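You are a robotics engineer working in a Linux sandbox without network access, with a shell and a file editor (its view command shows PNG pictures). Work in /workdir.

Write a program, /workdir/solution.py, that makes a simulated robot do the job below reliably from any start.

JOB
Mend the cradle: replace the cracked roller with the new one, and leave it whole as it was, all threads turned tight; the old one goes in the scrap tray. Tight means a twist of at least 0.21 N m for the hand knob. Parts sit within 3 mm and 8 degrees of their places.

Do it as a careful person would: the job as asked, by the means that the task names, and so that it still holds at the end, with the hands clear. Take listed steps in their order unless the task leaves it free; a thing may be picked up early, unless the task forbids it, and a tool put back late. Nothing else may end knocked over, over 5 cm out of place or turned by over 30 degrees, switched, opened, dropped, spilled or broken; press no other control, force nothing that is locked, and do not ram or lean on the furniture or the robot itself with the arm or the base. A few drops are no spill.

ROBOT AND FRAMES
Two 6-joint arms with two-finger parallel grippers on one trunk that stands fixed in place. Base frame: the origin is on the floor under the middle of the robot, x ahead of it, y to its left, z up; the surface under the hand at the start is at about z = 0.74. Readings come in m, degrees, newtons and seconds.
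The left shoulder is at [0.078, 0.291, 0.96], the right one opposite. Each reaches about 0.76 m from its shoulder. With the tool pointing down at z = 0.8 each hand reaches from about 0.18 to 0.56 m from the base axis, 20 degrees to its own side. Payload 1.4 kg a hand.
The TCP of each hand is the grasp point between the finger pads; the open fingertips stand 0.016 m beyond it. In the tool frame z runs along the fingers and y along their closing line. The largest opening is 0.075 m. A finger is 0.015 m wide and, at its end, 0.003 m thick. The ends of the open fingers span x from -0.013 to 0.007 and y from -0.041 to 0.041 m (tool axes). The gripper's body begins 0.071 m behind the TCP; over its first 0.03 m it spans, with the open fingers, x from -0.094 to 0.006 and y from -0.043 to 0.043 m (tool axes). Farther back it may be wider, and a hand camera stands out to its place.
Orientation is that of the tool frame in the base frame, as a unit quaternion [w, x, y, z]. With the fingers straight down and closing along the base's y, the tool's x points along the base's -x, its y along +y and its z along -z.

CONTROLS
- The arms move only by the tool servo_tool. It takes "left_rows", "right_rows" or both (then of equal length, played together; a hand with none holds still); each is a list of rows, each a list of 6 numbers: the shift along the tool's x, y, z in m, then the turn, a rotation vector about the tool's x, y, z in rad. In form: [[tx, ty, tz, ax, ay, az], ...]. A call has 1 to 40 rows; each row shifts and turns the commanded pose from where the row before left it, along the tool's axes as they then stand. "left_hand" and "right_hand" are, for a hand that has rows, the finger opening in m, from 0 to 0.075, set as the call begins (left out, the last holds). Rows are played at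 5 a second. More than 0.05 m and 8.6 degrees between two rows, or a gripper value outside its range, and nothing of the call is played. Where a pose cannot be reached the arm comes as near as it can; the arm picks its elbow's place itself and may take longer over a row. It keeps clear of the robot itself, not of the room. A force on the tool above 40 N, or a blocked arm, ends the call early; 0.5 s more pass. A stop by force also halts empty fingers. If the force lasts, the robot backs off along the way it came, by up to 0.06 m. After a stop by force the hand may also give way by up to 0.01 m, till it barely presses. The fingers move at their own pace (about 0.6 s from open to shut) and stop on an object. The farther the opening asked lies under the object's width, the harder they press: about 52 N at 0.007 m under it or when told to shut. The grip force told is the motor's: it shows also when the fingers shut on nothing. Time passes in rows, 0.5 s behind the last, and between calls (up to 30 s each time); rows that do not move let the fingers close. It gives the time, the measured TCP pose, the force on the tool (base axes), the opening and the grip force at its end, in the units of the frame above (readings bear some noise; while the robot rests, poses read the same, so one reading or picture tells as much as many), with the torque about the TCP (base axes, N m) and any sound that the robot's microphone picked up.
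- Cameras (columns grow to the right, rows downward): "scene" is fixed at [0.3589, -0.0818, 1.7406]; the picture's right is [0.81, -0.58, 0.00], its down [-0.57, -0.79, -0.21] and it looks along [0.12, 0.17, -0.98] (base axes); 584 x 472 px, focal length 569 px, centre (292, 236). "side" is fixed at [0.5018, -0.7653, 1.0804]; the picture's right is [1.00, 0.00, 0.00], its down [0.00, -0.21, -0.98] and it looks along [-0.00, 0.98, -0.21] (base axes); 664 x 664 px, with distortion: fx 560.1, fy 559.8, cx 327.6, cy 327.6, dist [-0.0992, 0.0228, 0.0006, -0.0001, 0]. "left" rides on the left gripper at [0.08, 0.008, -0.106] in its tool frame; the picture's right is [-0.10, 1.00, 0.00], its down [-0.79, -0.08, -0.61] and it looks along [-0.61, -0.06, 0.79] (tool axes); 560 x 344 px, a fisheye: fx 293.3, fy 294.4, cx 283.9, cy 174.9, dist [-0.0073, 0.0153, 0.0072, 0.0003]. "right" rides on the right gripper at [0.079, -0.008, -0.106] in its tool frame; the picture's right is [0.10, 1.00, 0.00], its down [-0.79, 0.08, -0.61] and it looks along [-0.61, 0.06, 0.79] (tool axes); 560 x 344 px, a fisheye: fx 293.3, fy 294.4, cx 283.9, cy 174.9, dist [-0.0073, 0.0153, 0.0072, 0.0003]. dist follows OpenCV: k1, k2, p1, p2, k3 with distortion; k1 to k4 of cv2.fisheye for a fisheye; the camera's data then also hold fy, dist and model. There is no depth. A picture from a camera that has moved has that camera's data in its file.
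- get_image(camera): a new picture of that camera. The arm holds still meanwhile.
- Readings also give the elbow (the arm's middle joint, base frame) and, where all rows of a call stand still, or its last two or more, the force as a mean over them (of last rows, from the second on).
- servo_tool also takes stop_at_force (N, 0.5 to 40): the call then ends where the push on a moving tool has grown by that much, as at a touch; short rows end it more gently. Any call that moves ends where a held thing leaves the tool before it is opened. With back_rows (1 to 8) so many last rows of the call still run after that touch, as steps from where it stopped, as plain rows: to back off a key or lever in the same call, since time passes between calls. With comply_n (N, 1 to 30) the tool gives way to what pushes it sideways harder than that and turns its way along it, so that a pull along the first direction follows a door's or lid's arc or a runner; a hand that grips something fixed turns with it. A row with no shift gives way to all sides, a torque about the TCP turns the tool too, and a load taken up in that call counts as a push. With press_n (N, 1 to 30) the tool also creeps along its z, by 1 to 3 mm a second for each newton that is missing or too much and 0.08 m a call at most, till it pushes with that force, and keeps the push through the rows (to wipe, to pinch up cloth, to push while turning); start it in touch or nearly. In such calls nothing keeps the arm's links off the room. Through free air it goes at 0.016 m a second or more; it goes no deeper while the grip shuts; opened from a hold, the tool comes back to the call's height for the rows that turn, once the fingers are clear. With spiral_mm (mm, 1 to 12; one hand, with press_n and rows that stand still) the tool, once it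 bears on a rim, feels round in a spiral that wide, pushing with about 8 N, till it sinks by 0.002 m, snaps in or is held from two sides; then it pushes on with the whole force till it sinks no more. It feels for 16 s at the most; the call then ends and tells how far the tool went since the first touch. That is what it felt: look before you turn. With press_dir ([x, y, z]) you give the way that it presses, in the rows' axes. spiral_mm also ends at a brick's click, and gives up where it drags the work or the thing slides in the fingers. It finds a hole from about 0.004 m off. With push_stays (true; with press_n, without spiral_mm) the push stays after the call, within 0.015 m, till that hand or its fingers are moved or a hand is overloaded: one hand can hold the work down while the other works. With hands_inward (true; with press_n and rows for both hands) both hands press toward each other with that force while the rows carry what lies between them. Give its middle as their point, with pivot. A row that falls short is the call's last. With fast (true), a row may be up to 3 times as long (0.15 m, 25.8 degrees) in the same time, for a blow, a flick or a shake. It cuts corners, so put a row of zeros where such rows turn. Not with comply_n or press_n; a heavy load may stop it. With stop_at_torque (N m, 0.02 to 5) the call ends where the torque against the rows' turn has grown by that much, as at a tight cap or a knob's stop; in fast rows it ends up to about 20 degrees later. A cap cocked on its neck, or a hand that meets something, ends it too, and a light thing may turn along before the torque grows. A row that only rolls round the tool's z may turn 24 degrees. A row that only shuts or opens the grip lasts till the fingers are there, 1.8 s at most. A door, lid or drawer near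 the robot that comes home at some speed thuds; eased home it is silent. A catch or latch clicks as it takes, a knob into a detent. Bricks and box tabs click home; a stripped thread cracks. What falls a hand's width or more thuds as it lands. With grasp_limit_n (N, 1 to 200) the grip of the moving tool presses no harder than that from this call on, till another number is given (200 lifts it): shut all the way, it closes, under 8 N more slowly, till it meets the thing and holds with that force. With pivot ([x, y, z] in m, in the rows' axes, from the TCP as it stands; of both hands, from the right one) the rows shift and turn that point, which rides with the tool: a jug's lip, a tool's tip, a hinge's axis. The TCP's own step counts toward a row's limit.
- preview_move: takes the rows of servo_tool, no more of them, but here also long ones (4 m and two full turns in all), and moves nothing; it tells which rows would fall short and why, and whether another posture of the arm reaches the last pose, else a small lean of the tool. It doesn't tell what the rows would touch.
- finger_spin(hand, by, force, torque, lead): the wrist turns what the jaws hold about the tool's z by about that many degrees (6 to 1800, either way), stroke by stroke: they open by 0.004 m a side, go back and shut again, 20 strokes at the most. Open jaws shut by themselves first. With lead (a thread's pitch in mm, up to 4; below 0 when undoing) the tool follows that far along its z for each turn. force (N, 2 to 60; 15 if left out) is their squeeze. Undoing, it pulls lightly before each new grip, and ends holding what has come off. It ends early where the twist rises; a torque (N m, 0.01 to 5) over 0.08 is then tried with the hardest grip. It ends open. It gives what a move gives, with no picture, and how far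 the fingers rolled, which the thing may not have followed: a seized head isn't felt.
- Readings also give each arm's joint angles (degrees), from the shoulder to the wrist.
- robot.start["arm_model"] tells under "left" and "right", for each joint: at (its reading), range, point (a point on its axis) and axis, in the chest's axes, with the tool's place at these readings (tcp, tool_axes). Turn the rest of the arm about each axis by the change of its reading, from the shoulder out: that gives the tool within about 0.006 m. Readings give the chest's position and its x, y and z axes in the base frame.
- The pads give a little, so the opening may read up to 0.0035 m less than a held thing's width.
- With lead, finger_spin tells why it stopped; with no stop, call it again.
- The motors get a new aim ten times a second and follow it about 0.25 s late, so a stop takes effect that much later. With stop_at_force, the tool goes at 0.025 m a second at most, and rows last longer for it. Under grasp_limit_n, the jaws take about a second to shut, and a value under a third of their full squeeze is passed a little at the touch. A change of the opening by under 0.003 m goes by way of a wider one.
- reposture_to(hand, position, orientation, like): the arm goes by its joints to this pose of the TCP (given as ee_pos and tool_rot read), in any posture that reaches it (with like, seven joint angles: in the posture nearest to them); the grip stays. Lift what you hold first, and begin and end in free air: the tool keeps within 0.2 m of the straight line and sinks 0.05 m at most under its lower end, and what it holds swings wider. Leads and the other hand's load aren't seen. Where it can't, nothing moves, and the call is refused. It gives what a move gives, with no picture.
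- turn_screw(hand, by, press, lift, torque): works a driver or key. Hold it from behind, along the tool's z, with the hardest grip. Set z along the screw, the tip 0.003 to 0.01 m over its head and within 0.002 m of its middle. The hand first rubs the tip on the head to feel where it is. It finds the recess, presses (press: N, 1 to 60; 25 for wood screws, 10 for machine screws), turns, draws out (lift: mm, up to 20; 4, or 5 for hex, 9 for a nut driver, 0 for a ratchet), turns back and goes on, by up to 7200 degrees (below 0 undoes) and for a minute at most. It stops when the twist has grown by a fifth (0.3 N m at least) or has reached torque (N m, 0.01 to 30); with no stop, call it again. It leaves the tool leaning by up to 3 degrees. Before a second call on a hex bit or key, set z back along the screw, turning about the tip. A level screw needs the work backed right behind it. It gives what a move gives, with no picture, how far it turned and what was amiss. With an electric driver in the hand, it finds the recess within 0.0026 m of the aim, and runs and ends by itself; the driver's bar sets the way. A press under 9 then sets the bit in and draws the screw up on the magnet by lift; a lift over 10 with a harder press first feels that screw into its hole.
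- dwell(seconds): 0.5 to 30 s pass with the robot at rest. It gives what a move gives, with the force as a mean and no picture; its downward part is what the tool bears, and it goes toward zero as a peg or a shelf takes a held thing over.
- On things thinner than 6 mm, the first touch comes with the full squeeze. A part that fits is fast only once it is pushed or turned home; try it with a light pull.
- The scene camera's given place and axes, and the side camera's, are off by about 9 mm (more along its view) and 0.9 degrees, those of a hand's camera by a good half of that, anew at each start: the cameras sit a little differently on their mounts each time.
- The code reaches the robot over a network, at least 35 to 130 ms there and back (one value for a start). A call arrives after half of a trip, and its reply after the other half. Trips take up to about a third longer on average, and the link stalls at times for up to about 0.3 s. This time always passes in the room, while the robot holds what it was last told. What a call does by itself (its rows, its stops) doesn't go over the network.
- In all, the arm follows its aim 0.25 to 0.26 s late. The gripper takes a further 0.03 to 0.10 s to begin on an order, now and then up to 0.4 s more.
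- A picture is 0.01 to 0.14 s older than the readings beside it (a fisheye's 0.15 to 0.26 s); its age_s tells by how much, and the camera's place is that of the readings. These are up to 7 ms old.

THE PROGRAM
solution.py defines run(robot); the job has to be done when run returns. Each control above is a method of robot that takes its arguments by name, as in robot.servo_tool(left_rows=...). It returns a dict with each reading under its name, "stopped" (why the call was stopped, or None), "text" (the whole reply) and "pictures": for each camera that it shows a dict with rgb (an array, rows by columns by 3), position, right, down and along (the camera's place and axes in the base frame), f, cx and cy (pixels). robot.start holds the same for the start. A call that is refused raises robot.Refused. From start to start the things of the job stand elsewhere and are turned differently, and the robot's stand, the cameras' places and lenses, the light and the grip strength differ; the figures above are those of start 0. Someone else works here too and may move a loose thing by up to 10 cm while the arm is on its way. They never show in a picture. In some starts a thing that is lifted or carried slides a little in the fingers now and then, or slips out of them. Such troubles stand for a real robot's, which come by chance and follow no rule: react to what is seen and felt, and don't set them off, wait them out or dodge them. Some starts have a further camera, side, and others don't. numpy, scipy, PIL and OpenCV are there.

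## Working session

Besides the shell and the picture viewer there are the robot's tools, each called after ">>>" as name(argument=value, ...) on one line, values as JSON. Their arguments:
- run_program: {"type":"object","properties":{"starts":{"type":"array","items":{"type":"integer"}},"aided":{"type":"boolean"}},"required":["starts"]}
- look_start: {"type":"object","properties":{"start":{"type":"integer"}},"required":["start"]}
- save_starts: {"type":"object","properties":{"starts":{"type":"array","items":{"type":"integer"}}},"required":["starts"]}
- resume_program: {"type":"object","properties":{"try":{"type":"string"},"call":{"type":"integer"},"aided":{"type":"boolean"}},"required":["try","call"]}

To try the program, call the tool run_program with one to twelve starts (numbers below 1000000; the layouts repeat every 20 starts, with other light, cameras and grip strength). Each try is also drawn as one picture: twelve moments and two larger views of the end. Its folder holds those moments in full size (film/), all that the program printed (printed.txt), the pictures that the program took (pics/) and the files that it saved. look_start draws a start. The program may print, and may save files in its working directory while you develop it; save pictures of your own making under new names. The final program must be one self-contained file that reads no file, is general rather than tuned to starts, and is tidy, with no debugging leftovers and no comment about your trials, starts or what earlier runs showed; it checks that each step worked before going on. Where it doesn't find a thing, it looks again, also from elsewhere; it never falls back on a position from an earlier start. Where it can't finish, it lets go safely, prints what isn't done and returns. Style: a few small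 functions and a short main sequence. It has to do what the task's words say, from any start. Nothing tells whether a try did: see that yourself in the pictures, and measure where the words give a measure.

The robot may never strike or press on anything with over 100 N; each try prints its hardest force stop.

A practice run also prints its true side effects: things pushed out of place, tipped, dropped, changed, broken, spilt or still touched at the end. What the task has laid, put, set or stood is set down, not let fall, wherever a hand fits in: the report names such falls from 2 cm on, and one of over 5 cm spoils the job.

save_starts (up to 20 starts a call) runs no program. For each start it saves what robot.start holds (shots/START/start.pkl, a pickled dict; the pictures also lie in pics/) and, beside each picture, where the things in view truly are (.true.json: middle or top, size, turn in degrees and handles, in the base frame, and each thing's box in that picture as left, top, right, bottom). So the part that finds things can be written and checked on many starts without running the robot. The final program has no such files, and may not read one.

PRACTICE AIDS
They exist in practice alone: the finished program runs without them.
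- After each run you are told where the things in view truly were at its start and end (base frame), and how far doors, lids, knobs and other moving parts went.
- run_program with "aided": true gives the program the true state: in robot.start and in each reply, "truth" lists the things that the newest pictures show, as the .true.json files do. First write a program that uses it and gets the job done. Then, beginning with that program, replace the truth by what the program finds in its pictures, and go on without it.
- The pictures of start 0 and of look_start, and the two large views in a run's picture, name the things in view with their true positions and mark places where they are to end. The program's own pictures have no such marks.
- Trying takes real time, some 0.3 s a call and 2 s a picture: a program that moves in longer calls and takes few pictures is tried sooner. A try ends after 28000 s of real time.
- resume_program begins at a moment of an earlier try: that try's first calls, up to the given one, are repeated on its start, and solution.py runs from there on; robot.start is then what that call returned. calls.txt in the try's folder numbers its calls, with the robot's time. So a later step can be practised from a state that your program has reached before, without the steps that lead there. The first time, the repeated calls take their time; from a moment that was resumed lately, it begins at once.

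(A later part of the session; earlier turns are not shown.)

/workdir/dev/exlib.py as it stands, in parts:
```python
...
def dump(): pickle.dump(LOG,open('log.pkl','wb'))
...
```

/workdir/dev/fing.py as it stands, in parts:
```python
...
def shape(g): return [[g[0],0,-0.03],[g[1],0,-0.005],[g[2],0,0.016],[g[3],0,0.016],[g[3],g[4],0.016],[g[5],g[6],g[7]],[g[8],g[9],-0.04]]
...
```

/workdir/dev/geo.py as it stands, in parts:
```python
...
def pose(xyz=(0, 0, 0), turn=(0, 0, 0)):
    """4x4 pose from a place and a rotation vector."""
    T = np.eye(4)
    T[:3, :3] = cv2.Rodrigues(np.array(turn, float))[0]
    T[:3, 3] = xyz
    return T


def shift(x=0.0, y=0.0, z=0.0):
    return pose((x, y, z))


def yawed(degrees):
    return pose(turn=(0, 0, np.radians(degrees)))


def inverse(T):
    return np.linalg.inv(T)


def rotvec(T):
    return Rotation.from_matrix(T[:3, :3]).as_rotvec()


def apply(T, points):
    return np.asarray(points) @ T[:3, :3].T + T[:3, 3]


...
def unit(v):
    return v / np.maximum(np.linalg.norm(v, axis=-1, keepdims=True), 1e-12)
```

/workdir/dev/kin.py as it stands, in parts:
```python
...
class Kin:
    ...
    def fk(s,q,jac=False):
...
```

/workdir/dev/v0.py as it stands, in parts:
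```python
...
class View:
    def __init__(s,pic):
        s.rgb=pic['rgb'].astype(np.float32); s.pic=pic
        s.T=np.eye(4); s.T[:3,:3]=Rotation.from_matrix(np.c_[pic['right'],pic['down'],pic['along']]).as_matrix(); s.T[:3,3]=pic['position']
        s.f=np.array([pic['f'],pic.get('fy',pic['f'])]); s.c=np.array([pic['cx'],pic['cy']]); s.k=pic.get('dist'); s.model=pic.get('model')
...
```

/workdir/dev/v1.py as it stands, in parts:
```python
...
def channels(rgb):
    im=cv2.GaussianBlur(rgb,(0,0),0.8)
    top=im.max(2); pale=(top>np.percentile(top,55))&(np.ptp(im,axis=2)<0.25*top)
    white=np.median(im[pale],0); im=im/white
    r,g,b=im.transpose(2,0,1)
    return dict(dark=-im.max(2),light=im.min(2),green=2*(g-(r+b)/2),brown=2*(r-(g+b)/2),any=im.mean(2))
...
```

View /workdir/v/a.png

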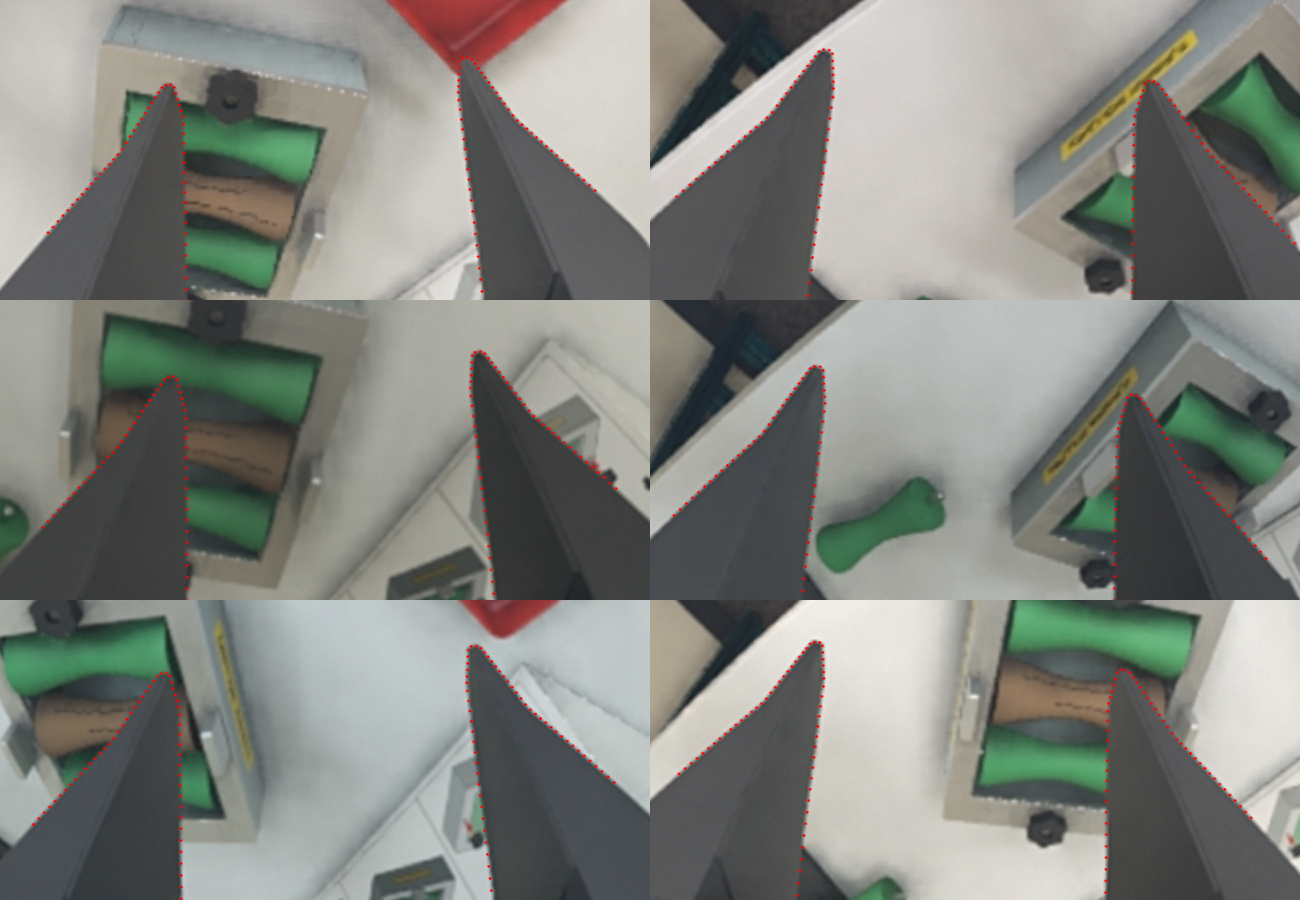

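```bash
cd /workdir/dev; cat > shapes.py <<'EOF'

# ------------------------------------------------------------------ shapes
# A shape has a bounding box, tells which points it holds, and gives its outline as seen from an eye:
# points on it, with the outward direction square to the line of sight.

def rectangle(x, y):
    return np.array([[x, -y], [x, y], [-x, y], [-x, -y]])


def circle(radius, count=24):
    angle = np.arange(count) * 2 * np.pi / count
    return np.c_[np.cos(angle), np.sin(angle)] * np.reshape(radius, (-1, 1))


def along_edges(corners, spacing):
    """Evenly spread points on a polyline, and its direction at each."""
    points, tangents = [], []
    for a, b in zip(corners[:-1], corners[1:]):
        count = int(np.ceil(np.linalg.norm(b - a) / spacing))
        points.append(a + np.outer((np.arange(count) + 0.5) / count, b - a))
        tangents.append(np.tile(unit(b - a), (count, 1)))
    return np.vstack(points), np.vstack(tangents)


def outward(points, tangents, away, eye):
    normal = unit(np.cross(tangents, points - eye))
    return normal * np.sign((normal * away).sum(1, keepdims=True))


class Prism:
    """An upright prism. Its rim runs anticlockwise, that of a hole in it clockwise."""

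    def __init__(self, rims, low, high, spacing=0.003, top_only=False):
        flat = np.vstack(rims)
        self.box = np.array([[*flat.min(0), low], [*flat.max(0), high]])
        self.mask = np.zeros(np.ptp(flat, axis=0).__mul__(2000).astype(int)[::-1] + 2, np.uint8)
        cv2.fillPoly(self.mask, [np.round((rim - flat.min(0)) * 2000).astype(np.int32) for rim in rims], 1)
        edges = [along_edges(np.pad(np.vstack([rim, rim[:1]]), ((0, 0), (0, 1))), spacing) for rim in rims]
        self.points, self.tangents = (np.vstack(x) for x in zip(*edges))
        self.top_only = top_only

    def holds(self, points):
        i = np.round((points[..., :2] - self.box[0, :2]) * 2000).astype(int)
        return self.mask[i[..., 1].clip(0, self.mask.shape[0] - 1), i[..., 0].clip(0, self.mask.shape[1] - 1)] > 0

    def outline(self, eye):
        side = np.cross(self.tangents, UP)
        facing = ((eye - self.points) * side).sum(1) > 0
        found = []
        for z, cap in ((self.box[1, 2], 1), (self.box[0, 2], -1)):
            on_rim = facing != (cap * (eye[2] - z) > 0)
            if self.top_only:
                on_rim = np.full(len(side), cap > 0)
            points = self.points[on_rim] + z * UP
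            away = side[on_rim] + (0 if self.top_only else cap * UP)
            found.append((points, outward(points, self.tangents[on_rim], away, eye)))
        return tuple(np.vstack(x) for x in zip(*found))


class Spool:
    """A roller's waisted body, about the y axis."""
    half, end, waist = 0.059, 0.024, 0.015
    box = np.array([[-end, -half, -end], [end, half, end]])

    def radius(self, y):
        return self.end - (self.end - self.waist) * np.cos(np.pi / 2 * y / self.half)

    def slope(self, y):
        return (self.radius(y + 1e-5) - self.radius(y - 1e-5)) / 2e-5

    def holds(self, points):
        return np.hypot(points[..., 0], points[..., 2]) < self.radius(points[..., 1])

    def outline(self, eye):
        y = np.tile(np.linspace(-0.96, 0.96, 30) * self.half, 2)
        graze = (self.radius(y) + self.slope(y) * (eye[1] - y)) / np.hypot(eye[0], eye[2])
        angle = np.arctan2(eye[2], eye[0]) + np.repeat([1, -1], 30) * np.arccos(graze.clip(-1, 1))
        flank = np.c_[self.radius(y) * np.cos(angle), y, self.radius(y) * np.sin(angle)]
        found = [(flank[abs(graze) < 1], unit(np.c_[np.cos(angle), -self.slope(y), np.sin(angle)])[abs(graze) < 1])]
        spokes = np.insert(circle(1, 40), 1, 0, axis=1)
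        for cap in (-1, 1):
            rim = spokes * self.end + [0, cap * self.half, 0]
            side = spokes - [0, self.slope(cap * self.half), 0]
            on_rim = (((eye - rim) * side).sum(1) > 0) != (cap * eye[1] > self.half)
            normals = outward(rim, np.cross(spokes, [0, 1, 0]), side + [0, 2 * cap, 0], eye)
            found.append((rim[on_rim], normals[on_rim]))
        return tuple(np.vstack(x) for x in zip(*found))


class Finger:
    """The finger on the tool's +y (side 1) or -y side (-1); its pad lies in the plane y = 0."""
    EDGE = np.array([[-38.2, 0, -30], [-22.7, 0, -5], [-6.2, 0, 16], [5.5, 0, 16], [5.5, 2.75, 16],
                     [8.2, 5.96, -14.3], [9.3, 15.3, -40]]) / 1000

    def __init__(self, side):
        self.side = side
        self.box = np.sort([[-0.09, -0.002 * side, -0.07], [0.011, 0.034 * side, 0.018]], axis=0)

    def holds(self, points):
        x, y, z = np.moveaxis(points, -1, 0)
        return (x > 0.72 * z - 0.022) & (y * self.side < np.interp(z, [-0.06, -0.014, 0.016], [0.028, 0.008, 0.005]))

    def outline(self, eye):
        points, tangents = along_edges(self.EDGE * [1, self.side, 1], 0.0025)
        return points, unit(np.cross(tangents, points - eye)) * self.side


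def hides(shape, points, eye):
    """Which of the points the shape hides from the eye."""
    ray = eye - points
    ray = np.where(abs(ray) < 1e-9, 1e-9, ray)
    walls = (shape.box[:, None] - points) / ray
    enter, leave = walls.min(0).max(1).clip(0, None), walls.max(0).min(1).clip(None, 1)
    hidden = enter < leave
    steps = enter[hidden, None] + np.outer((leave - enter)[hidden], np.linspace(0.02, 0.98, 24))
    hidden[hidden] = shape.holds(points[hidden, None] + steps[..., None] * ray[hidden, None]).any(1)
    return hidden

EOF
cat > fitting.py <<'EOF'

# ------------------------------------------------------------------ pictures and outline fitting

@dataclass
class Part:
    """A shape at its place in a model. paint names the channel in which it stands out (None: it only hides
    others); play is how far it may lie from that place (m, m, m, degrees, degrees, degrees)."""
    shape: object
    at: np.ndarray
    paint: str = None
    play: tuple = (0, 0, 0, 0, 0, 0)


def placed(T, parts, **changes):
    return [replace(part, at=T @ part.at, **changes) for part in parts]


class View:
    """A picture: its lens, the camera's given pose and white-balanced channels."""

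    def __init__(self, picture):
        self.pose = shift(*picture["position"])
        self.pose[:3, :3] = Rotation.from_matrix(np.c_[picture["right"], picture["down"], picture["along"]]).as_matrix()
        self.focal = np.array([picture["f"], picture.get("fy", picture["f"])])
        self.centre = np.array([picture["cx"], picture["cy"]])
        self.fisheye = np.r_[picture["dist"][::-1], 1] if picture.get("model") == "fisheye" else None
        self.rgb = cv2.GaussianBlur(picture["rgb"].astype(np.float32), (0, 0), 0.8)
        value = self.rgb.max(2)
        pale = (value >= np.percentile(value, 55)) & (np.ptp(self.rgb, axis=2) < 0.25 * value)
        self.rgb /= np.median(self.rgb[pale], axis=0) if pale.sum() > 1000 else np.percentile(value, 80)
        r, g, b = np.moveaxis(self.rgb, -1, 0)
        self.channels = {"dark": -self.rgb.max(2), "light": self.rgb.min(2), "any": self.rgb.mean(2),
                         "green": 2 * g - r - b, "brown": 2 * r - g - b}

    def pixels(self, points):
        """Pixel of each point of the camera's frame."""
        off = np.linalg.norm(points[..., :2], axis=-1, keepdims=True) + 1e-12
        angle = np.arctan2(off, points[..., 2:]).clip(0, 1.45)
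        spread = np.tan(angle) if self.fisheye is None else angle * np.polyval(self.fisheye, angle ** 2)
        return points[..., :2] / off * spread * self.focal + self.centre

    def sample(self, image, points):
        """The image's values at a 2D array of points of the camera's frame; NaN outside the picture."""
        uv = self.pixels(points).astype(np.float32)
        return cv2.remap(image, uv, None, cv2.INTER_LINEAR, borderValue=(np.nan,) * 4)

    def edges(self, paint, points, normals, reach):
        """How many pixels outward of each outline point an edge lies, and how much it counts (0 to 1)."""
        steps = np.arange(-reach - 1.5, reach + 1.6, 0.5)
        pixel = np.linalg.norm(points, axis=1) / self.focal[0]
        profile = self.sample(self.channels[paint], points[:, None] + normals[:, None] * np.outer(pixel, steps)[..., None])
        drop = np.nan_to_num(profile[:, :-2] - profile[:, 2:])
        drop = 3 * abs(drop) if paint == "any" else drop
        best = np.argmax((drop * np.exp(-0.5 * (steps[1:-1] / reach) ** 2))[:, 1:-1], axis=1) + 1
        a, b, c = (drop[np.arange(len(points)), best + i] for i in (-1, 0, 1))
        fine = np.clip(0.5 * (a - c) / np.minimum(a - 2 * b + c, -1e-6), -1, 1)
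        return steps[best + 1] + 0.5 * fine, np.clip((b - 0.015) / 0.06, 0, 1)


def visible_outline(view, part, others):
    """The outline points of a part (camera frame) that are in the picture and hidden by nothing."""
    points, normals = part.shape.outline(inverse(part.at)[:3, 3])
    points, normals = apply(part.at, points), normals @ part.at[:3, :3].T
    uv = view.pixels(points)
    seen = (uv > 4).all(1) & (uv < np.array(view.rgb.shape[1::-1]) - 5).all(1)
    points, normals = points[seen], normals[seen]
    seen = np.ones(len(points), bool)
    for other in others:
        back = inverse(other.at)
        for side in (1, -1):
            if other.shape is not part.shape or side > 0 or other.at is not part.at:
                probe = points + side * 0.0012 * normals - 0.003 * unit(points)
                seen &= ~hides(other.shape, apply(back, probe), back[:3, 3])
    return points[seen], normals[seen]


def coarse_turn(view, parts, hiding, span):
    """The turn of the camera, up to span pixels, that best lays the parts' outlines on their colours."""
    grid = np.mgrid[-span:span + 1:3, -span:span + 1:3].reshape(2, -1).T
    score = -0.002 * np.linalg.norm(grid, axis=1)
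    for part in parts:
        if part.paint not in (None, "any"):
            points, normals = visible_outline(view, part, parts + hiding)
            across = normals * np.linalg.norm(points, axis=1, keepdims=True) * 3 / view.focal[0]
            if len(points):
                inner, outer = (cv2.remap(view.channels[part.paint], (view.pixels(points + s * across) + grid[:, None])
                                          .astype(np.float32), None, cv2.INTER_LINEAR, borderValue=np.nan) for s in (-1, 1))
                score += np.nan_to_num(inner - outer).clip(-0.25, 0.25).sum(1)
    du, dv = grid[np.argmax(score)] / view.focal
    return pose(turn=(-dv, du, 0))


def twist_rows(T, points, normals):
    """How the outline moves outward for a small shift and turn along the axes of T."""
    return np.c_[normals @ T[:3, :3], np.cross(points - T[:3, 3], normals) @ T[:3, :3]]


def as_radians(play):
    return np.r_[play[:3], np.radians(play[3:])]


@dataclass
class Fit:
    pose: np.ndarray    # of the model, in the camera's frame
    parts: list         # with their places in the model as found
    match: list         # for each part, the share of its visible outline that lies on an edge
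    seen: list          # for each part, the number of visible outline points

    def share(self):
        return np.dot(self.match, self.seen) / max(sum(self.seen), 40)


def fit(view, start, parts, doubt, hiding=(), span=0, reaches=(10, 7, 5, 3, 2, 2)):
    """Lay a model's outline on the picture's edges. start is its expected pose in the camera's frame and
    doubt how far off that may be; hiding are parts, in the camera's frame, that cover it."""
    hiding = list(hiding)
    scale = np.concatenate([as_radians(doubt)] + [as_radians(part.play) for part in parts])
    x = np.zeros(len(scale))
    if span:
        moved = inverse(start) @ coarse_turn(view, placed(start, parts), hiding, span) @ start
        x[:6] = np.r_[moved[:3, 3], rotvec(moved)] / np.where(scale[:6] > 0, scale[:6], np.inf)

    def posed():
        twists = (x * scale).reshape(-1, 2, 3)
        return start @ pose(*twists[0]), [replace(p, at=p.at @ pose(*t)) for p, t in zip(parts, twists[1:])]

    for reach in reaches:
        T, now = posed()
        in_camera = placed(T, now)
        rows, gaps, weights, match, seen = [np.zeros((0, len(x)))], [[]], [[]], [0.0] * len(parts), [0] * len(parts)
        for i, part in enumerate(in_camera):
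            points, normals = visible_outline(view, part, in_camera + hiding) if part.paint else ((), ())
            if len(points):
                gap, weight = view.edges(part.paint, points, normals, reach)
                row = np.zeros((len(points), len(x)))
                row[:, :6] = twist_rows(T, points, normals)
                row[:, 6 * i + 6:6 * i + 12] = twist_rows(part.at, points, normals)
                rows.append(row * scale * view.focal[0] / np.linalg.norm(points, axis=1, keepdims=True))
                gaps.append(gap)
                weights.append(weight)
                match[i], seen[i] = np.mean((abs(gap) < 1.3) & (weight > 0.15)), len(points)
        rows, gaps, weights = np.vstack(rows), np.concatenate(gaps), np.concatenate(weights)
        step = np.zeros(len(x))
        for width in (reach, reach / 2, reach / 3, reach / 4):
            w = weights / (1 + ((gaps - rows @ step) / width) ** 2) ** 2 / (0.5 * reach) ** 2
            step = np.linalg.solve(rows.T * w @ rows + np.eye(len(x)), rows.T * w @ gaps - x)
        x += step
    return Fit(*posed(), match, seen)

EOF
cat > head.py <<'EOF'
from dataclasses import dataclass, replace

import cv2
import numpy as np
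from scipy import ndimage
from scipy.spatial.transform import Rotation

UP = np.array([0.0, 0.0, 1.0])
EOF
cat > dv.py <<'EOF'
for _f in('head','geo','shapes','fitting'): exec(open(f'/workdir/dev/{_f}.py').read())
import pickle,glob,time
np.set_printoptions(precision=2,suppress=True,linewidth=200)
def qp(r,s):
    q=r[s+'_tool_rot']; T=shift(*r[s+'_ee_pos']); T[:3,:3]=Rotation.from_quat(q[1:]+q[:1]).as_matrix(); return T
def draw(view,rgb,parts,hiding=(),sc=2,im=None,col=(0,0,255)):
    if im is None: im=cv2.resize(rgb[...,::-1],None,fx=sc,fy=sc,interpolation=cv2.INTER_CUBIC)
    for p in parts:
        if not p.paint: continue
        P,_=visible_outline(view,p,list(parts)+list(hiding))
        for u in view.pixels(P): cv2.circle(im,tuple(((u+.5)*sc*16-8).astype(int)),11,col,-1,cv2.LINE_AA,4)
    return im
def grid(ims,cols,name='/workdir/v/a.png'):
    ims=list(ims)
    while len(ims)%cols: ims.append(ims[0]*0)
    cv2.imwrite(name,np.vstack([np.hstack(ims[i:i+cols]) for i in range(0,len(ims),cols)]))
def shots(logf):
    L=pickle.load(open(logf,'rb')); last=L[0][1]
    for t,r in L:
        if 'left_ee_pos' in r: last=r
        for c,p in r.get('pictures',{}).items(): yield c,p,last,r.get('truth')
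EOF
cat > t1.py <<'EOF'
exec(open('/workdir/dev/dv.py').read())
FING=[Finger(1),Finger(-1)]
def fingers(w,paint=None): return [Part(f,shift(y=f.side*w/2),paint) for f in FING]
PALM=Prism([rectangle(0.06,0.045)-[0.05,0]],-0.09,-0.056)
SP=Spool()
ang=np.arange(36)*np.pi/18
KNOB=Prism([circle(0.0146+0.0014*np.cos(6*ang),36)],0,0.016)
WIN=Prism([rectangle(.086,.0615)[::-1]],0.052,0.058,top_only=True); WIN.holds=lambda p:np.zeros(p.shape[:-1],bool)
FR=Prism([rectangle(.114,.08),rectangle(.086,.0615)[::-1]],0.052,0.058)
TAB=Prism([rectangle(.018,.004)],0.058,0.082)
def model():
    pl=(.0003,.001,0,0,0,.2)
    return [Part(SP,shift(x,0,.042),c,pl) for x,c in((-.056,'green'),(0,'brown'),(.056,'green'))]+[Part(WIN,np.eye(4),'light'),Part(FR,np.eye(4))]+[Part(TAB,shift(y=y)) for y in(-.074,.074)]+[Part(KNOB,shift(x,0,.058),'dark',(0,0,0,0,0,10)) for x in(-.102,.102)]
if __name__=='__main__':
  ims=[];ALL=[]
  for lf in sorted(glob.glob('../runs/006*/log.pkl')):
    mount={}
    for c,p,r,tr in shots(lf):
        if c not in('left','right'): continue
        v=View(p); R=qp(r,c); w=r[c+'_gripper_width']
        f=fit(v,inverse(v.pose)@R,fingers(w,'dark'),(.005,.005,.005,.35,.35,.35),span=18)
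        tool=f.pose
        cr=[t for t in tr if t['name']=='roller cradle'][0]; W=shift(*cr['centre'][:2],.74)@yawed(cr['yaw'])
        hid=placed(tool,fingers(w)+[Part(PALM,np.eye(4))])
        t0=time.time(); g=fit(v,tool@inverse(R)@W,model(),(.02,.02,.02,5,5,5),hid,span=45); t0=time.time()-t0
        true=W@inverse(g.pose)@tool
        m=inverse(tool)
        print(lf[8:19],c[0],'mount',m[:3,3]*1000,'%.2f'%f.share(),'| %.2f'%g.share(),'dp',(true[:3,3]-R[:3,3])*1000,'dR',np.degrees(rotvec(true@inverse(R))),'tool',np.degrees(rotvec(inverse(R)@true)),np.round(r[c+'_joint angles']).astype(int)[[0,1,3,4,5,6]])
        ims.append(draw(v,p['rgb'],placed(g.pose,g.parts),hid,sc=1.5)[:400,100:740]); ALL.append((v,g,hid,lf,c,r,true))
  print(t0); grid(ims[2:20:2],3)
  pickle.dump([(lf,c,r[c+'_joint angles'],qp(r,c),true,g.share()) for v,g,hid,lf,c,r,true in ALL],open('err.pkl','wb'))
EOF
python3 t1.py | head -34
```

```text
006_start0/ r mount [ 74.15 -11.37 -98.71] 0.91 | 0.86 dp [ 1.36 -4.42  1.74] dR [-3.05 -0.5   2.48] tool [ 3.02 -0.45 -2.53] [33 18 85 76 90 32]
006_start0/ l mount [  83.17    7.79 -108.44] 0.74 | 0.90 dp [ 0.37 10.73  1.7 ] dR [ 2.02  1.94 -5.77] tool [-1.84  1.93  5.84] [27  8 98 73 91 26]
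006_start0/ l mount [  82.89    7.87 -108.15] 0.98 | 0.86 dp [ 0.99 11.49  0.18] dR [ 4.81  1.42 -5.12] tool [-1.71  3.62  5.94] [29 30 77 55 90  1]
006_start0/ l mount [  83.09    7.84 -108.19] 0.90 | 0.82 dp [-0.33  9.5  -1.03] dR [ 4.17  1.27 -5.93] tool [-1.97  3.3   6.28] [28 29 82 55 86  5]
006_start0/ l mount [  83.41    8.1  -108.9 ] 0.81 | 0.75 dp [-4.05  8.38 -4.29] dR [ 4.69  1.58 -5.88] tool [-3.48  2.17  6.5 ] [26 28 92 42 88 35]
006_start0/ l mount [  83.08    7.72 -108.48] 0.82 | 0.79 dp [ 5.72 10.16 -2.16] dR [ 4.3   1.03 -5.36] tool [0.83 3.34 6.04] [ 34  28  92  43  90 -35]
006_start0/ l mount [  83.05    7.91 -108.27] 1.00 | 0.72 dp [-0.05 10.45 -4.96] dR [ 5.72  0.32 -4.9 ] tool [-1.71  3.15  6.63] [30 31 92 28 90 -1]
006_start0/ l mount [  83.15    7.88 -108.73] 0.98 | 0.77 dp [1.8  9.78 0.95] dR [ 3.93  1.35 -5.99] tool [-1.49  3.14  6.41] [30 30 89 50 90  0]
006_start0/ l mount [  83.16    7.87 -108.75] 0.98 | 0.80 dp [ 0.77  9.64 -0.43] dR [ 4.18  1.55 -5.81] tool [-1.36  3.33  6.37] [29 31 86 50 91 -2]
006_start0/ r mount [ 73.89 -11.28 -97.26] 1.00 | 0.94 dp [ 2.35 -6.8   0.38] dR [-3.41 -0.97  1.43] tool [ 2.51  1.48 -2.47] [41 54 34 70 89  1]
006_start0/ r mount [ 74.03 -11.19 -97.9 ] 0.98 | 0.87 dp [ 2.52 -6.68  1.06] dR [-3.68 -0.98  1.6 ] tool [ 2.66  1.69 -2.68] [45 56 36 71 96 -1]
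006_start0/ r mount [  77.06  -11.52 -106.57] 0.50 | 0.83 dp [ 5.14 -0.43 -7.34] dR [-3.66 -1.63  1.87] tool [ 1.65  2.87 -2.94] [ 45  45  64  53  92 -36]
006_start0/ r mount [ 73.96 -11.27 -97.7 ] 1.00 | 0.79 dp [-1.25 -4.56 -2.67] dR [-3.93 -0.7   2.22] tool [ 3.3  -0.08 -3.15] [38 45 65 53 90 36]
006_start0/ r mount [ 73.88 -11.3  -97.27] 0.98 | 0.81 dp [ 2.18 -7.43 -0.82] dR [-3.85 -0.91  0.81] tool [ 2.68  1.77 -2.43] [40 47 65 39 90  1]
006_start0/ r mount [ 73.94 -11.34 -97.82] 1.00 | 0.93 dp [ 4.29 -6.86  1.76] dR [-3.26 -0.87  1.9 ] tool [ 2.61  1.44 -2.46] [41 47 60 62 90  0]
006_start0/ r mount [ 73.84 -11.25 -97.1 ] 0.96 | 0.90 dp [ 2.29 -6.25  1.69] dR [-3.37 -0.92  1.99] tool [ 2.6   1.63 -2.6 ] [41 49 56 62 88  0]
006_start15 r mount [  76.32  -15.59 -100.92] 0.83 | 0.90 dp [-2.    4.64  0.03] dR [ 1.57 -4.19 -1.65] tool [-1.54 -4.24  1.55] [27  8 98 73 89 26]
006_start15 l mount [  81.62    7.04 -104.64] 0.65 | 0.89 dp [-2.12  4.12  1.43] dR [0.93 1.62 4.51] tool [-1.03  1.62 -4.49] [45 18 86 75 91 44]
006_start15 l mount [  81.62    7.06 -103.97] 1.00 | 0.86 dp [-1.01  8.83 -1.18] dR [0.47 3.19 4.24] tool [ 0.27  2.68 -4.59] [43 41 58 62 90  1]
006_start15 l mount [  81.61    7.08 -104.11] 0.98 | 0.81 dp [-3.55  6.26 -2.45] dR [0.61 2.75 4.06] tool [ 0.24  2.22 -4.4 ] [41 41 64 63 86  5]
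006_start15 l mount [  81.83    7.   -104.2 ] 0.83 | 0.76 dp [-2.77  5.85 -3.1 ] dR [0.33 3.02 3.64] tool [-0.94  2.24 -4.07] [40 37 78 48 88 36]
006_start15 l mount [  81.79    6.95 -104.24] 0.96 | 0.75 dp [-1.44 12.2  -4.4 ] dR [0.33 3.57 4.1 ] tool [ 2.44  1.6  -4.61] [ 47  37  78  48  90 -36]
006_start15 l mount [  81.71    6.94 -103.99] 1.00 | 0.72 dp [-3.87  9.01 -4.43] dR [0.09 3.42 3.46] tool [ 0.35  2.56 -4.13] [44 40 78 33 90 -1]
006_start15 l mount [  81.67    7.11 -103.8 ] 1.00 | 0.70 dp [-2.48  7.65 -1.62] dR [0.21 2.47 4.19] tool [ 0.77  1.94 -4.4 ] [44 40 74 56 90  0]
006_start15 l mount [  81.62    7.16 -103.91] 0.96 | 0.75 dp [-3.71  7.42 -2.45] dR [0.27 2.63 4.21] tool [ 0.73  2.17 -4.41] [43 40 71 56 91 -2]
006_start15 r mount [  76.28  -15.42 -100.56] 0.96 | 0.88 dp [-3.41  4.37  4.38] dR [ 2.58 -3.12 -1.61] tool [-0.01 -4.05  1.6 ] [33 23 87 52 89  1]
006_start15 r mount [  76.2   -15.42 -100.94] 1.00 | 0.87 dp [-2.98  5.72  3.99] dR [ 2.9  -2.9  -1.43] tool [-0.09 -3.9   1.92] [37 26 86 50 96  0]
006_start15 r mount [  76.1   -15.66 -100.69] 0.87 | 0.80 dp [-2.3   3.96  4.4 ] dR [ 2.58 -2.66 -1.54] tool [ 2.1  -2.93  1.77] [ 37  22 100  40  92 -35]
006_start15 r mount [  76.31  -15.55 -101.09] 0.96 | 0.90 dp [-2.03  5.39  3.98] dR [ 1.76 -3.66 -1.31] tool [-1.84 -3.67  1.14] [ 29  21 101  40  90  35]
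006_start15 r mount [  76.15  -15.59 -100.76] 1.00 | 0.74 dp [-2.62  3.77  6.75] dR [ 2.74 -2.66 -1.35] tool [-0.14 -3.72  1.59] [ 32  25 101  24  90   1]
006_start15 r mount [  76.13  -15.37 -100.76] 0.72 | 0.85 dp [-1.52  4.93  2.07] dR [ 2.2  -3.47 -1.76] tool [ 0.29 -4.12  1.72] [33 25 99 46 90  0]
006_start15 r mount [  76.25  -15.5  -100.74] 0.89 | 0.85 dp [-2.51  5.31  3.03] dR [ 2.4  -3.07 -1.52] tool [-0.02 -3.95  1.38] [33 24 96 47 87  0]
006_start2/ r mount [  77.9    -7.2  -108.42] 0.84 | 0.88 dp [-1.32 -7.33  1.86] dR [-1.42  1.24  0.74] tool [ 1.4   1.29 -0.71] [30 14 81 84 89 29]
006_start2/ l mount [  78.15    7.46 -107.33] 0.80 | 0.91 dp [ -6.7  -10.21   3.45] dR [-5.12 -3.55 -0.76] tool [ 5.07 -3.62  0.77] [30 14 91 76 91 30]
```

View /workdir/v/a.png

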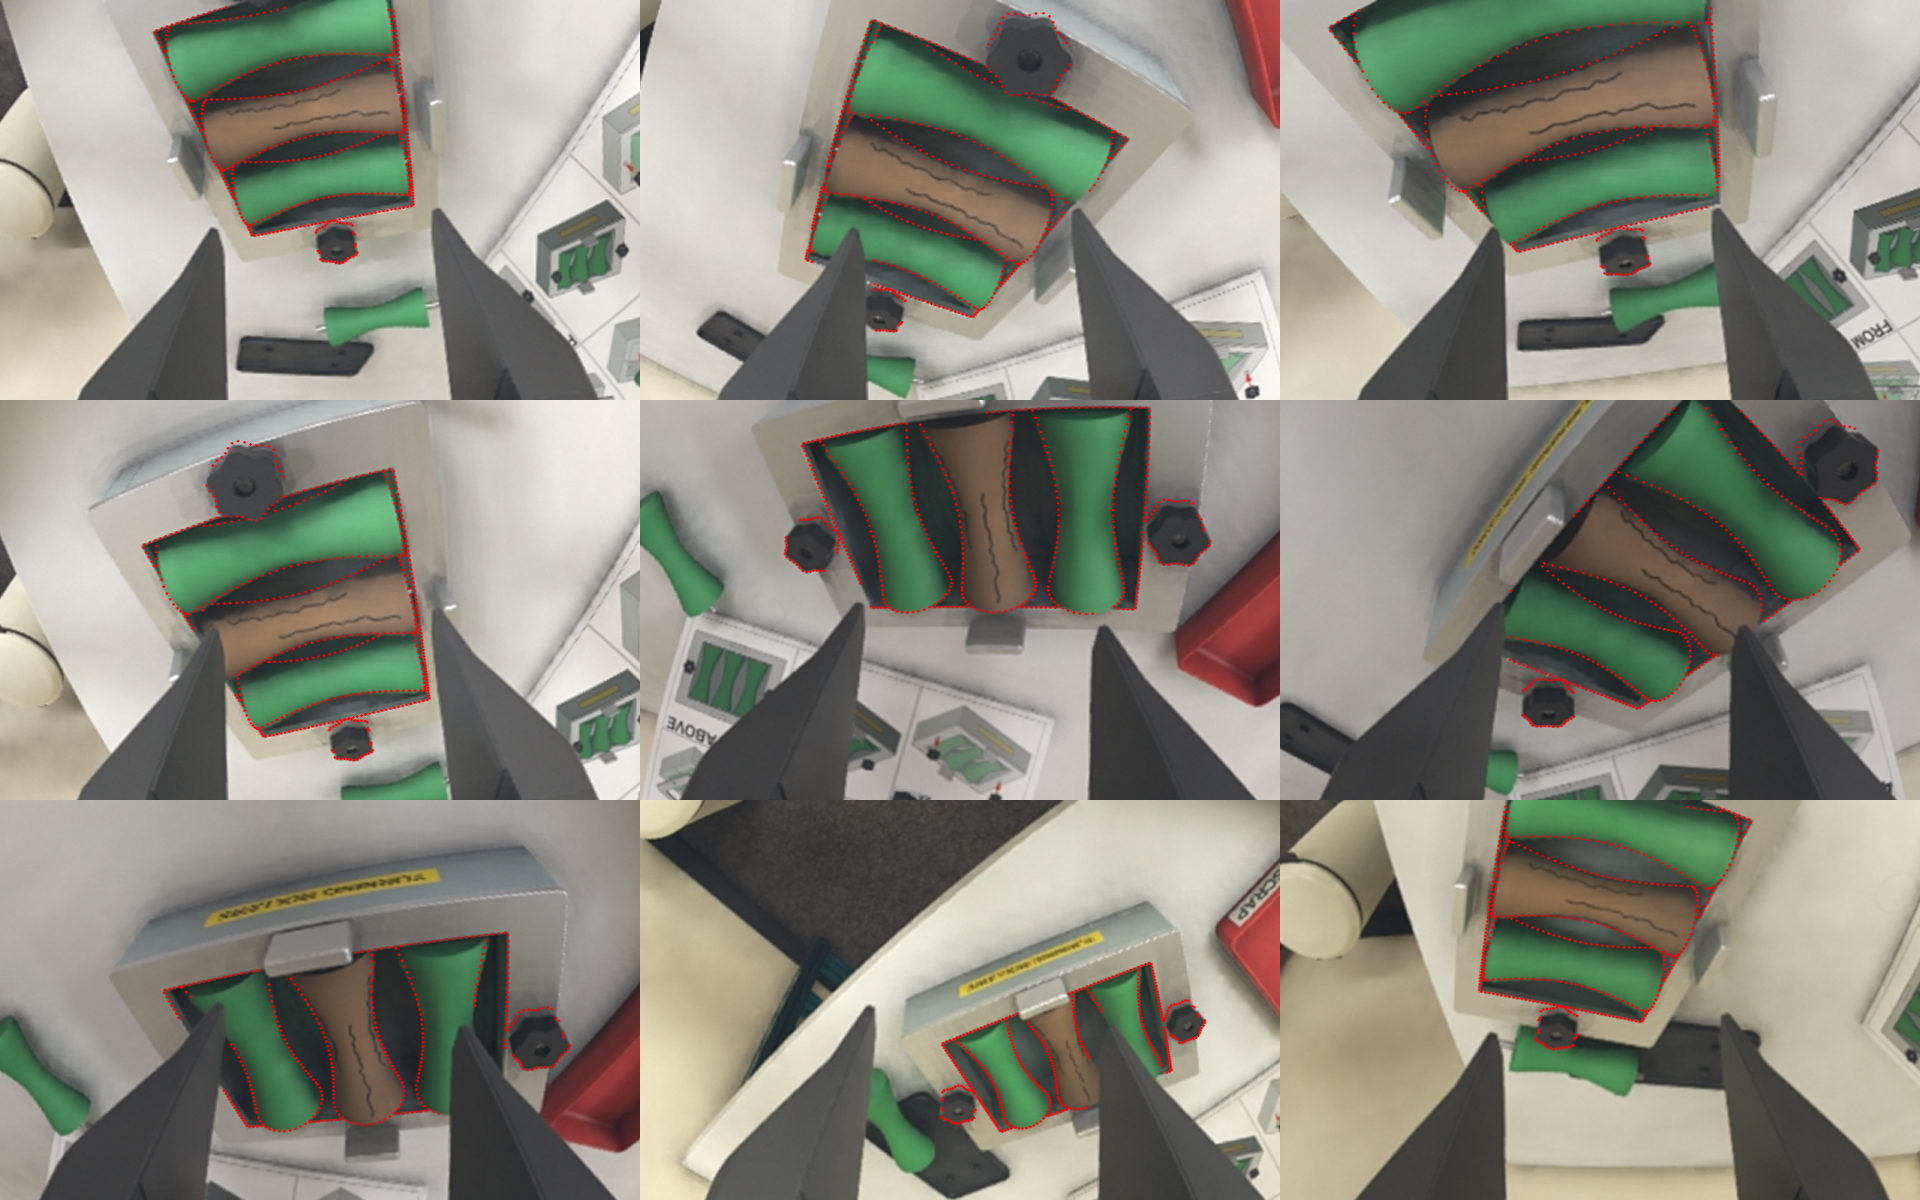

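```bash
cd /workdir/dev; cat > bundle.py <<'EOF'
from scipy.spatial import cKDTree
def bundle(data,make,g,iters=3,eps=2e-4,prior=0.004):
    """data: list of dict(v,T,hid,key); make(g,key)->parts"""
    names=list(g)
    for it in range(iters):
        H=np.eye(len(g))/prior**2; b=np.zeros(len(g)); sh=[]
        for d in data:
            parts=make(g,d['key']); f=fit(d['v'],d['T'],parts,(.02,.02,.02,5,5,5),d['hid'],reaches=(6,4,3,2,2)); d['T']=f.pose; d['f']=f; sh.append(f.share())
            if f.share()<0.5: continue
            cam=placed(f.pose,f.parts)
            alts=[make({**g,n:g[n]+eps},d['key']) for n in names]
            scale=np.concatenate([as_radians((.02,.02,.02,5,5,5))]+[as_radians(p.play) for p in parts])
            A=[];G=[];r=[];W=[]
            for i,p in enumerate(cam):
                if not p.paint: continue
                P,N=visible_outline(d['v'],p,cam+d['hid'])
                if not len(P): continue
                gap,w=d['v'].edges(p.paint,P,N,2.5); k=d['v'].focal[0]/np.linalg.norm(P,axis=1)
                row=np.zeros((len(P),len(scale))); row[:,:6]=twist_rows(f.pose,P,N); row[:,6*i+6:6*i+12]=twist_rows(p.at,P,N)
                gg=[]
                for alt in alts:
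                    at=p.at@inverse(parts[i].at)@alt[i].at
                    Q,M=alt[i].shape.outline(inverse(at)[:3,3]); Q=apply(at,Q); j=cKDTree(Q).query(P)[1]
                    dd=((Q[j]-P)*N).sum(1)/eps; gg.append(np.where(np.linalg.norm(Q[j]-P,axis=1)<3*eps+.0015,dd.clip(-2,2),0))
                A.append(row*scale*k[:,None]); G.append(np.array(gg).T*k[:,None]); r.append(gap); W.append(w/(1+(gap/1.2)**2)**2)
            A=np.vstack(A);G=np.vstack(G);r=np.concatenate(r);W=np.concatenate(W)
            Hi=np.linalg.inv(A.T*W@A+np.eye(A.shape[1])); C=G.T*W@A
            H+=G.T*W@G-C@Hi@C.T; b+=G.T*W@r-C@Hi@(A.T*W@r)
        dx=np.linalg.solve(H,b)
        g={n:g[n]+x for n,x in zip(names,dx)}; print('%.3f'%np.mean(sh),{n:round(float(x*1000),2) for n,x in g.items()})
    return g
EOF
cat > t2.py <<'EOF'
__name__='x'; exec(open('/workdir/dev/t1.py').read()); exec(open('bundle.py').read())
class Sp(Spool):
    def __init__(s,g): s.half,s.end,s.waist,s.m=g['half'],g['end'],g['waist'],g['mid']; s.box=np.array([[-s.end,-s.half,-s.end],[s.end,s.half,s.end]]); s.q=g['q']
    def radius(s,y): u=(y/s.half)**2; return s.waist+(s.end-s.waist)*u+4*s.m*u*(1-u)+s.q*u*(1-u)*(1-2*u)*10
def make(g,key):
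    sp=Sp(g); pl=(.0003,.001,0,0,0,.2)
    K=Prism([circle(g['kr']+g['ka']*np.cos(6*ang)+g['kb']*np.cos(12*ang),36)],g['klo'],g['khi'],spacing=.004)
    W=Prism([rectangle(g['wx'],g['wy'])[::-1]],0.052,0.058,top_only=True,spacing=.00313); W.holds=WIN.holds
    return [Part(sp,shift(x,0,g['rz']),c,pl) for x,c in((-.056,'green'),(0,'brown'),(.056,'green'))]+[Part(W,np.eye(4),'light',(.0005,.0005,0,0,0,.3)),Part(FR,np.eye(4))]+[Part(TAB,shift(y=y)) for y in(-.074,.074)]+[Part(K,shift(x,0,.058),'dark',(0,0,0,0,0,10)) for x in(-.102,.102)]
data=[]
for lf in sorted(glob.glob('../runs/006*/log.pkl'))+['../runs/002_start6/log.pkl','../runs/003_start6/log.pkl']:
    S=[x for x in shots(lf) if x[0] in('left','right')]
    mounts={}
    for c,p,r,tr in S:
        v=View(p); R=qp(r,c); w=r[c+'_gripper_width']
        f=fit(v,inverse(v.pose)@R,fingers(w,'dark'),(.005,.005,.005,.35,.35,.35),span=18)
        if w>0.07 and f.share()>mounts.get(c,(0,))[0]: mounts[c]=(f.share(),f.pose)
    for c,p,r,tr in S:
        v=View(p); R=qp(r,c); w=r[c+'_gripper_width']; tool=mounts[c][1]
        cr=[t for t in tr if t['name']=='roller cradle']
        if not cr: continue
        cr=cr[0]; W=shift(*cr['centre'][:2],.74)@yawed(cr['yaw'])
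        hid=placed(tool,fingers(w)+[Part(PALM,np.eye(4))])
        g=fit(v,tool@inverse(R)@W,model(),(.02,.02,.02,5,5,5),hid,span=45)
        if g.share()>.55: data.append(dict(v=v,T=g.pose,hid=hid,key=0,tool=tool,W=W,R=R,id=(lf[8:-8].split('_')[1],c),q=r[c+'_joint angles'],lf=lf,rgb=p['rgb']))
g=dict(half=.059,end=.024,waist=.015,mid=0.0005,q=0,kr=.0146,ka=.0014,kb=0,klo=.005,khi=.016,wx=.086,wy=.0615,rz=.042)
g=bundle(data,make,g,4)
pickle.dump([(d['id'],d['q'],d['R'],d['W']@inverse(d['T'])@d['tool'],d['lf']) for d in data],open('err.pkl','wb'))
EOF
time python3 t2.py; cat > t3.py <<'EOF'
exec(open('/workdir/dev/dv.py').read())
from kin import Kin,J
D=pickle.load(open('err.pkl','rb'))
st=pickle.load(open('../shots/0/start.pkl','rb'))
for key in sorted({d[0] for d in D}):
    X=[d for d in D if d[0]==key]; k=Kin(st,key[1]); A=[];b=[];A2=[]
    if len(X)<4: continue
    for _,q,R,T,_ in X:
        Jm=k.fk(np.radians(np.array(q)[J]),True)[2]
        e=np.r_[T[:3,3]-R[:3,3],rotvec(T@inverse(R))]; s=np.array([1000]*3+[57.3*2]*3)
        tl=np.zeros((6,6)); tl[:3,:3]=R[:3,:3]; tl[3:,3:]=R[:3,:3]
        A.append(np.c_[Jm,np.eye(6),tl]*s[:,None]); b.append(e*s)
    A=np.vstack(A);b=np.concatenate(b)
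    print(key,len(X),'raw std',(b.reshape(-1,6)/[1,1,1,2,2,2]).std(0))
    for nm,sig in(('joints',[.05]*6+[.0005]*3+[0,0,.006]+[0]*6),('tool',[0]*6+[.02]*3+[0,0,.006]+[0]*3+[.1]*3),('both',[.02]*6+[.0005]*3+[0,0,.006]+[0.001]*3+[.05]*3)):
        sig=np.array(sig); B=A*sig; x=np.linalg.solve(B.T@B+np.eye(18),B.T@b)
        print('   ',nm,((b-B@x).reshape(-1,6)/[1,1,1,2,2,2]).std(0),np.degrees((x*sig)[:6]),np.degrees((x*sig)[15:]))
EOF
python3 t3.py
```

```text
0.853 {'half': 58.33, 'end': 23.66, 'waist': 14.08, 'mid': 1.74, 'q': -0.05, 'kr': 14.53, 'ka': 1.32, 'kb': 0.02, 'klo': 5.39, 'khi': 15.96, 'wx': 85.78, 'wy': 61.43, 'rz': 42.3}
0.918 {'half': 58.0, 'end': 23.53, 'waist': 13.81, 'mid': 2.09, 'q': -0.11, 'kr': 14.51, 'ka': 1.31, 'kb': 0.02, 'klo': 5.5, 'khi': 15.97, 'wx': 85.75, 'wy': 61.35, 'rz': 42.4}
0.921 {'half': 57.88, 'end': 23.48, 'waist': 13.72, 'mid': 2.2, 'q': -0.13, 'kr': 14.5, 'ka': 1.3, 'kb': 0.03, 'klo': 5.54, 'khi': 16.01, 'wx': 85.75, 'wy': 61.31, 'rz': 42.47}
0.922 {'half': 57.83, 'end': 23.46, 'waist': 13.7, 'mid': 2.22, 'q': -0.13, 'kr': 14.5, 'ka': 1.3, 'kb': 0.02, 'klo': 5.56, 'khi': 16.03, 'wx': 85.76, 'wy': 61.29, 'rz': 42.51}
('start0', 'left') 8 raw std [2.5  1.16 2.27 0.68 0.33 0.36]
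    joints [1.29 1.62 0.91 0.14 0.21 0.26] [ 0.08  1.83 -2.41  3.48  1.68 -6.09] [0. 0. 0.]
    tool [2.5  1.16 2.27 0.6  1.04 0.26] [0. 0. 0. 0. 0. 0.] [-1.79  2.73  6.25]
    both [1.37 0.89 0.89 0.31 0.41 0.23] [-0.21  1.37 -1.53  2.14  1.39 -2.25] [-0.34  0.95  4.11]
('start0', 'right') 8 raw std [1.4  1.1  1.62 0.27 0.35 0.51]
    joints [1.38 1.4  0.81 0.18 0.2  0.23] [ 0.46  1.2  -2.32  2.66  2.84 -2.24] [0. 0. 0.]
    tool [1.4  1.1  1.62 0.47 0.95 0.1 ] [0. 0. 0. 0. 0. 0.] [ 2.77  1.48 -2.82]
    both [1.19 0.98 0.9  0.27 0.36 0.17] [ 0.1   0.72 -1.18  1.35  1.87 -0.91] [ 1.03  0.79 -1.63]
('start15', 'left') 8 raw std [0.77 2.12 2.12 0.33 0.48 0.4 ]
    joints [0.94 0.96 0.75 0.18 0.23 0.23] [-1.22  0.62 -0.37  1.94 -1.09  3.26] [0. 0. 0.]
    tool [0.77 2.12 2.12 0.78 0.46 0.23] [0. 0. 0. 0. 0. 0.] [ 0.46  1.98 -4.61]
    both [0.75 0.95 0.73 0.18 0.21 0.24] [-1.11  0.75 -0.43  1.77 -0.97  1.28] [ 0.07 -0.02 -2.08]
('start15', 'right') 8 raw std [0.67 0.6  1.73 0.44 0.52 0.15]
    joints [0.69 0.67 1.42 0.21 0.34 0.12] [ 0.61 -2.88  3.59 -4.19  0.14  2.02] [0. 0. 0.]
    tool [0.67 0.6  1.73 0.8  0.48 0.47] [0. 0. 0. 0. 0. 0.] [-0.26 -3.69  1.38]
    both [0.38 0.76 0.52 0.37 0.2  0.26] [ 0.69 -1.52  1.54 -2.11  0.23  0.77] [-0.17 -1.7   1.29]
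('start2', 'left') 8 raw std [0.82 1.05 2.27 0.26 0.52 0.46]
    joints [1.   1.6  2.83 0.25 0.27 0.24] [ 0.94 -3.9   5.23 -5.7  -2.22 -0.54] [0. 0. 0.]
    tool [0.82 1.05 2.27 0.96 1.33 0.67] [0. 0. 0. 0. 0. 0.] [ 2.54 -4.78  1.36]
    both [0.45 1.36 1.31 0.76 0.37 0.42] [ 1.04 -1.93  1.85 -2.64 -1.93 -0.3 ] [ 0.34 -2.35  0.19]
('start2', 'right') 8 raw std [0.93 1.57 1.73 0.18 0.11 0.16]
    joints [1.01 1.28 0.6  0.16 0.22 0.14] [-0.66  0.9  -1.34  2.8   0.5  -1.21] [0. 0. 0.]
    tool [0.93 1.57 1.73 0.56 0.74 0.22] [0. 0. 0. 0. 0. 0.] [ 0.74  2.22 -0.79]
    both [0.86 0.85 0.68 0.27 0.26 0.13] [-0.72  0.77 -0.87  2.    0.62 -0.17] [-0.13  0.47 -1.22]
('start6', 'right') 13 raw std [1.72 1.43 3.3  0.46 0.37 0.19]
    joints [1.62 1.06 3.36 0.27 0.29 0.18] [-0.84  0.86 -0.98  0.84 -0.68  1.88] [0. 0. 0.]
    tool [1.72 1.43 3.3  0.4  0.37 0.19] [0. 0. 0. 0. 0. 0.] [-0.39  0.9   2.64]
    both [1.53 0.89 3.26 0.3  0.24 0.19] [-1.11  0.46 -0.76  0.77 -1.74  0.35] [1.2  0.12 1.17]
real	0m47.955s
user	1m27.979s
sys	0m0.478s
```

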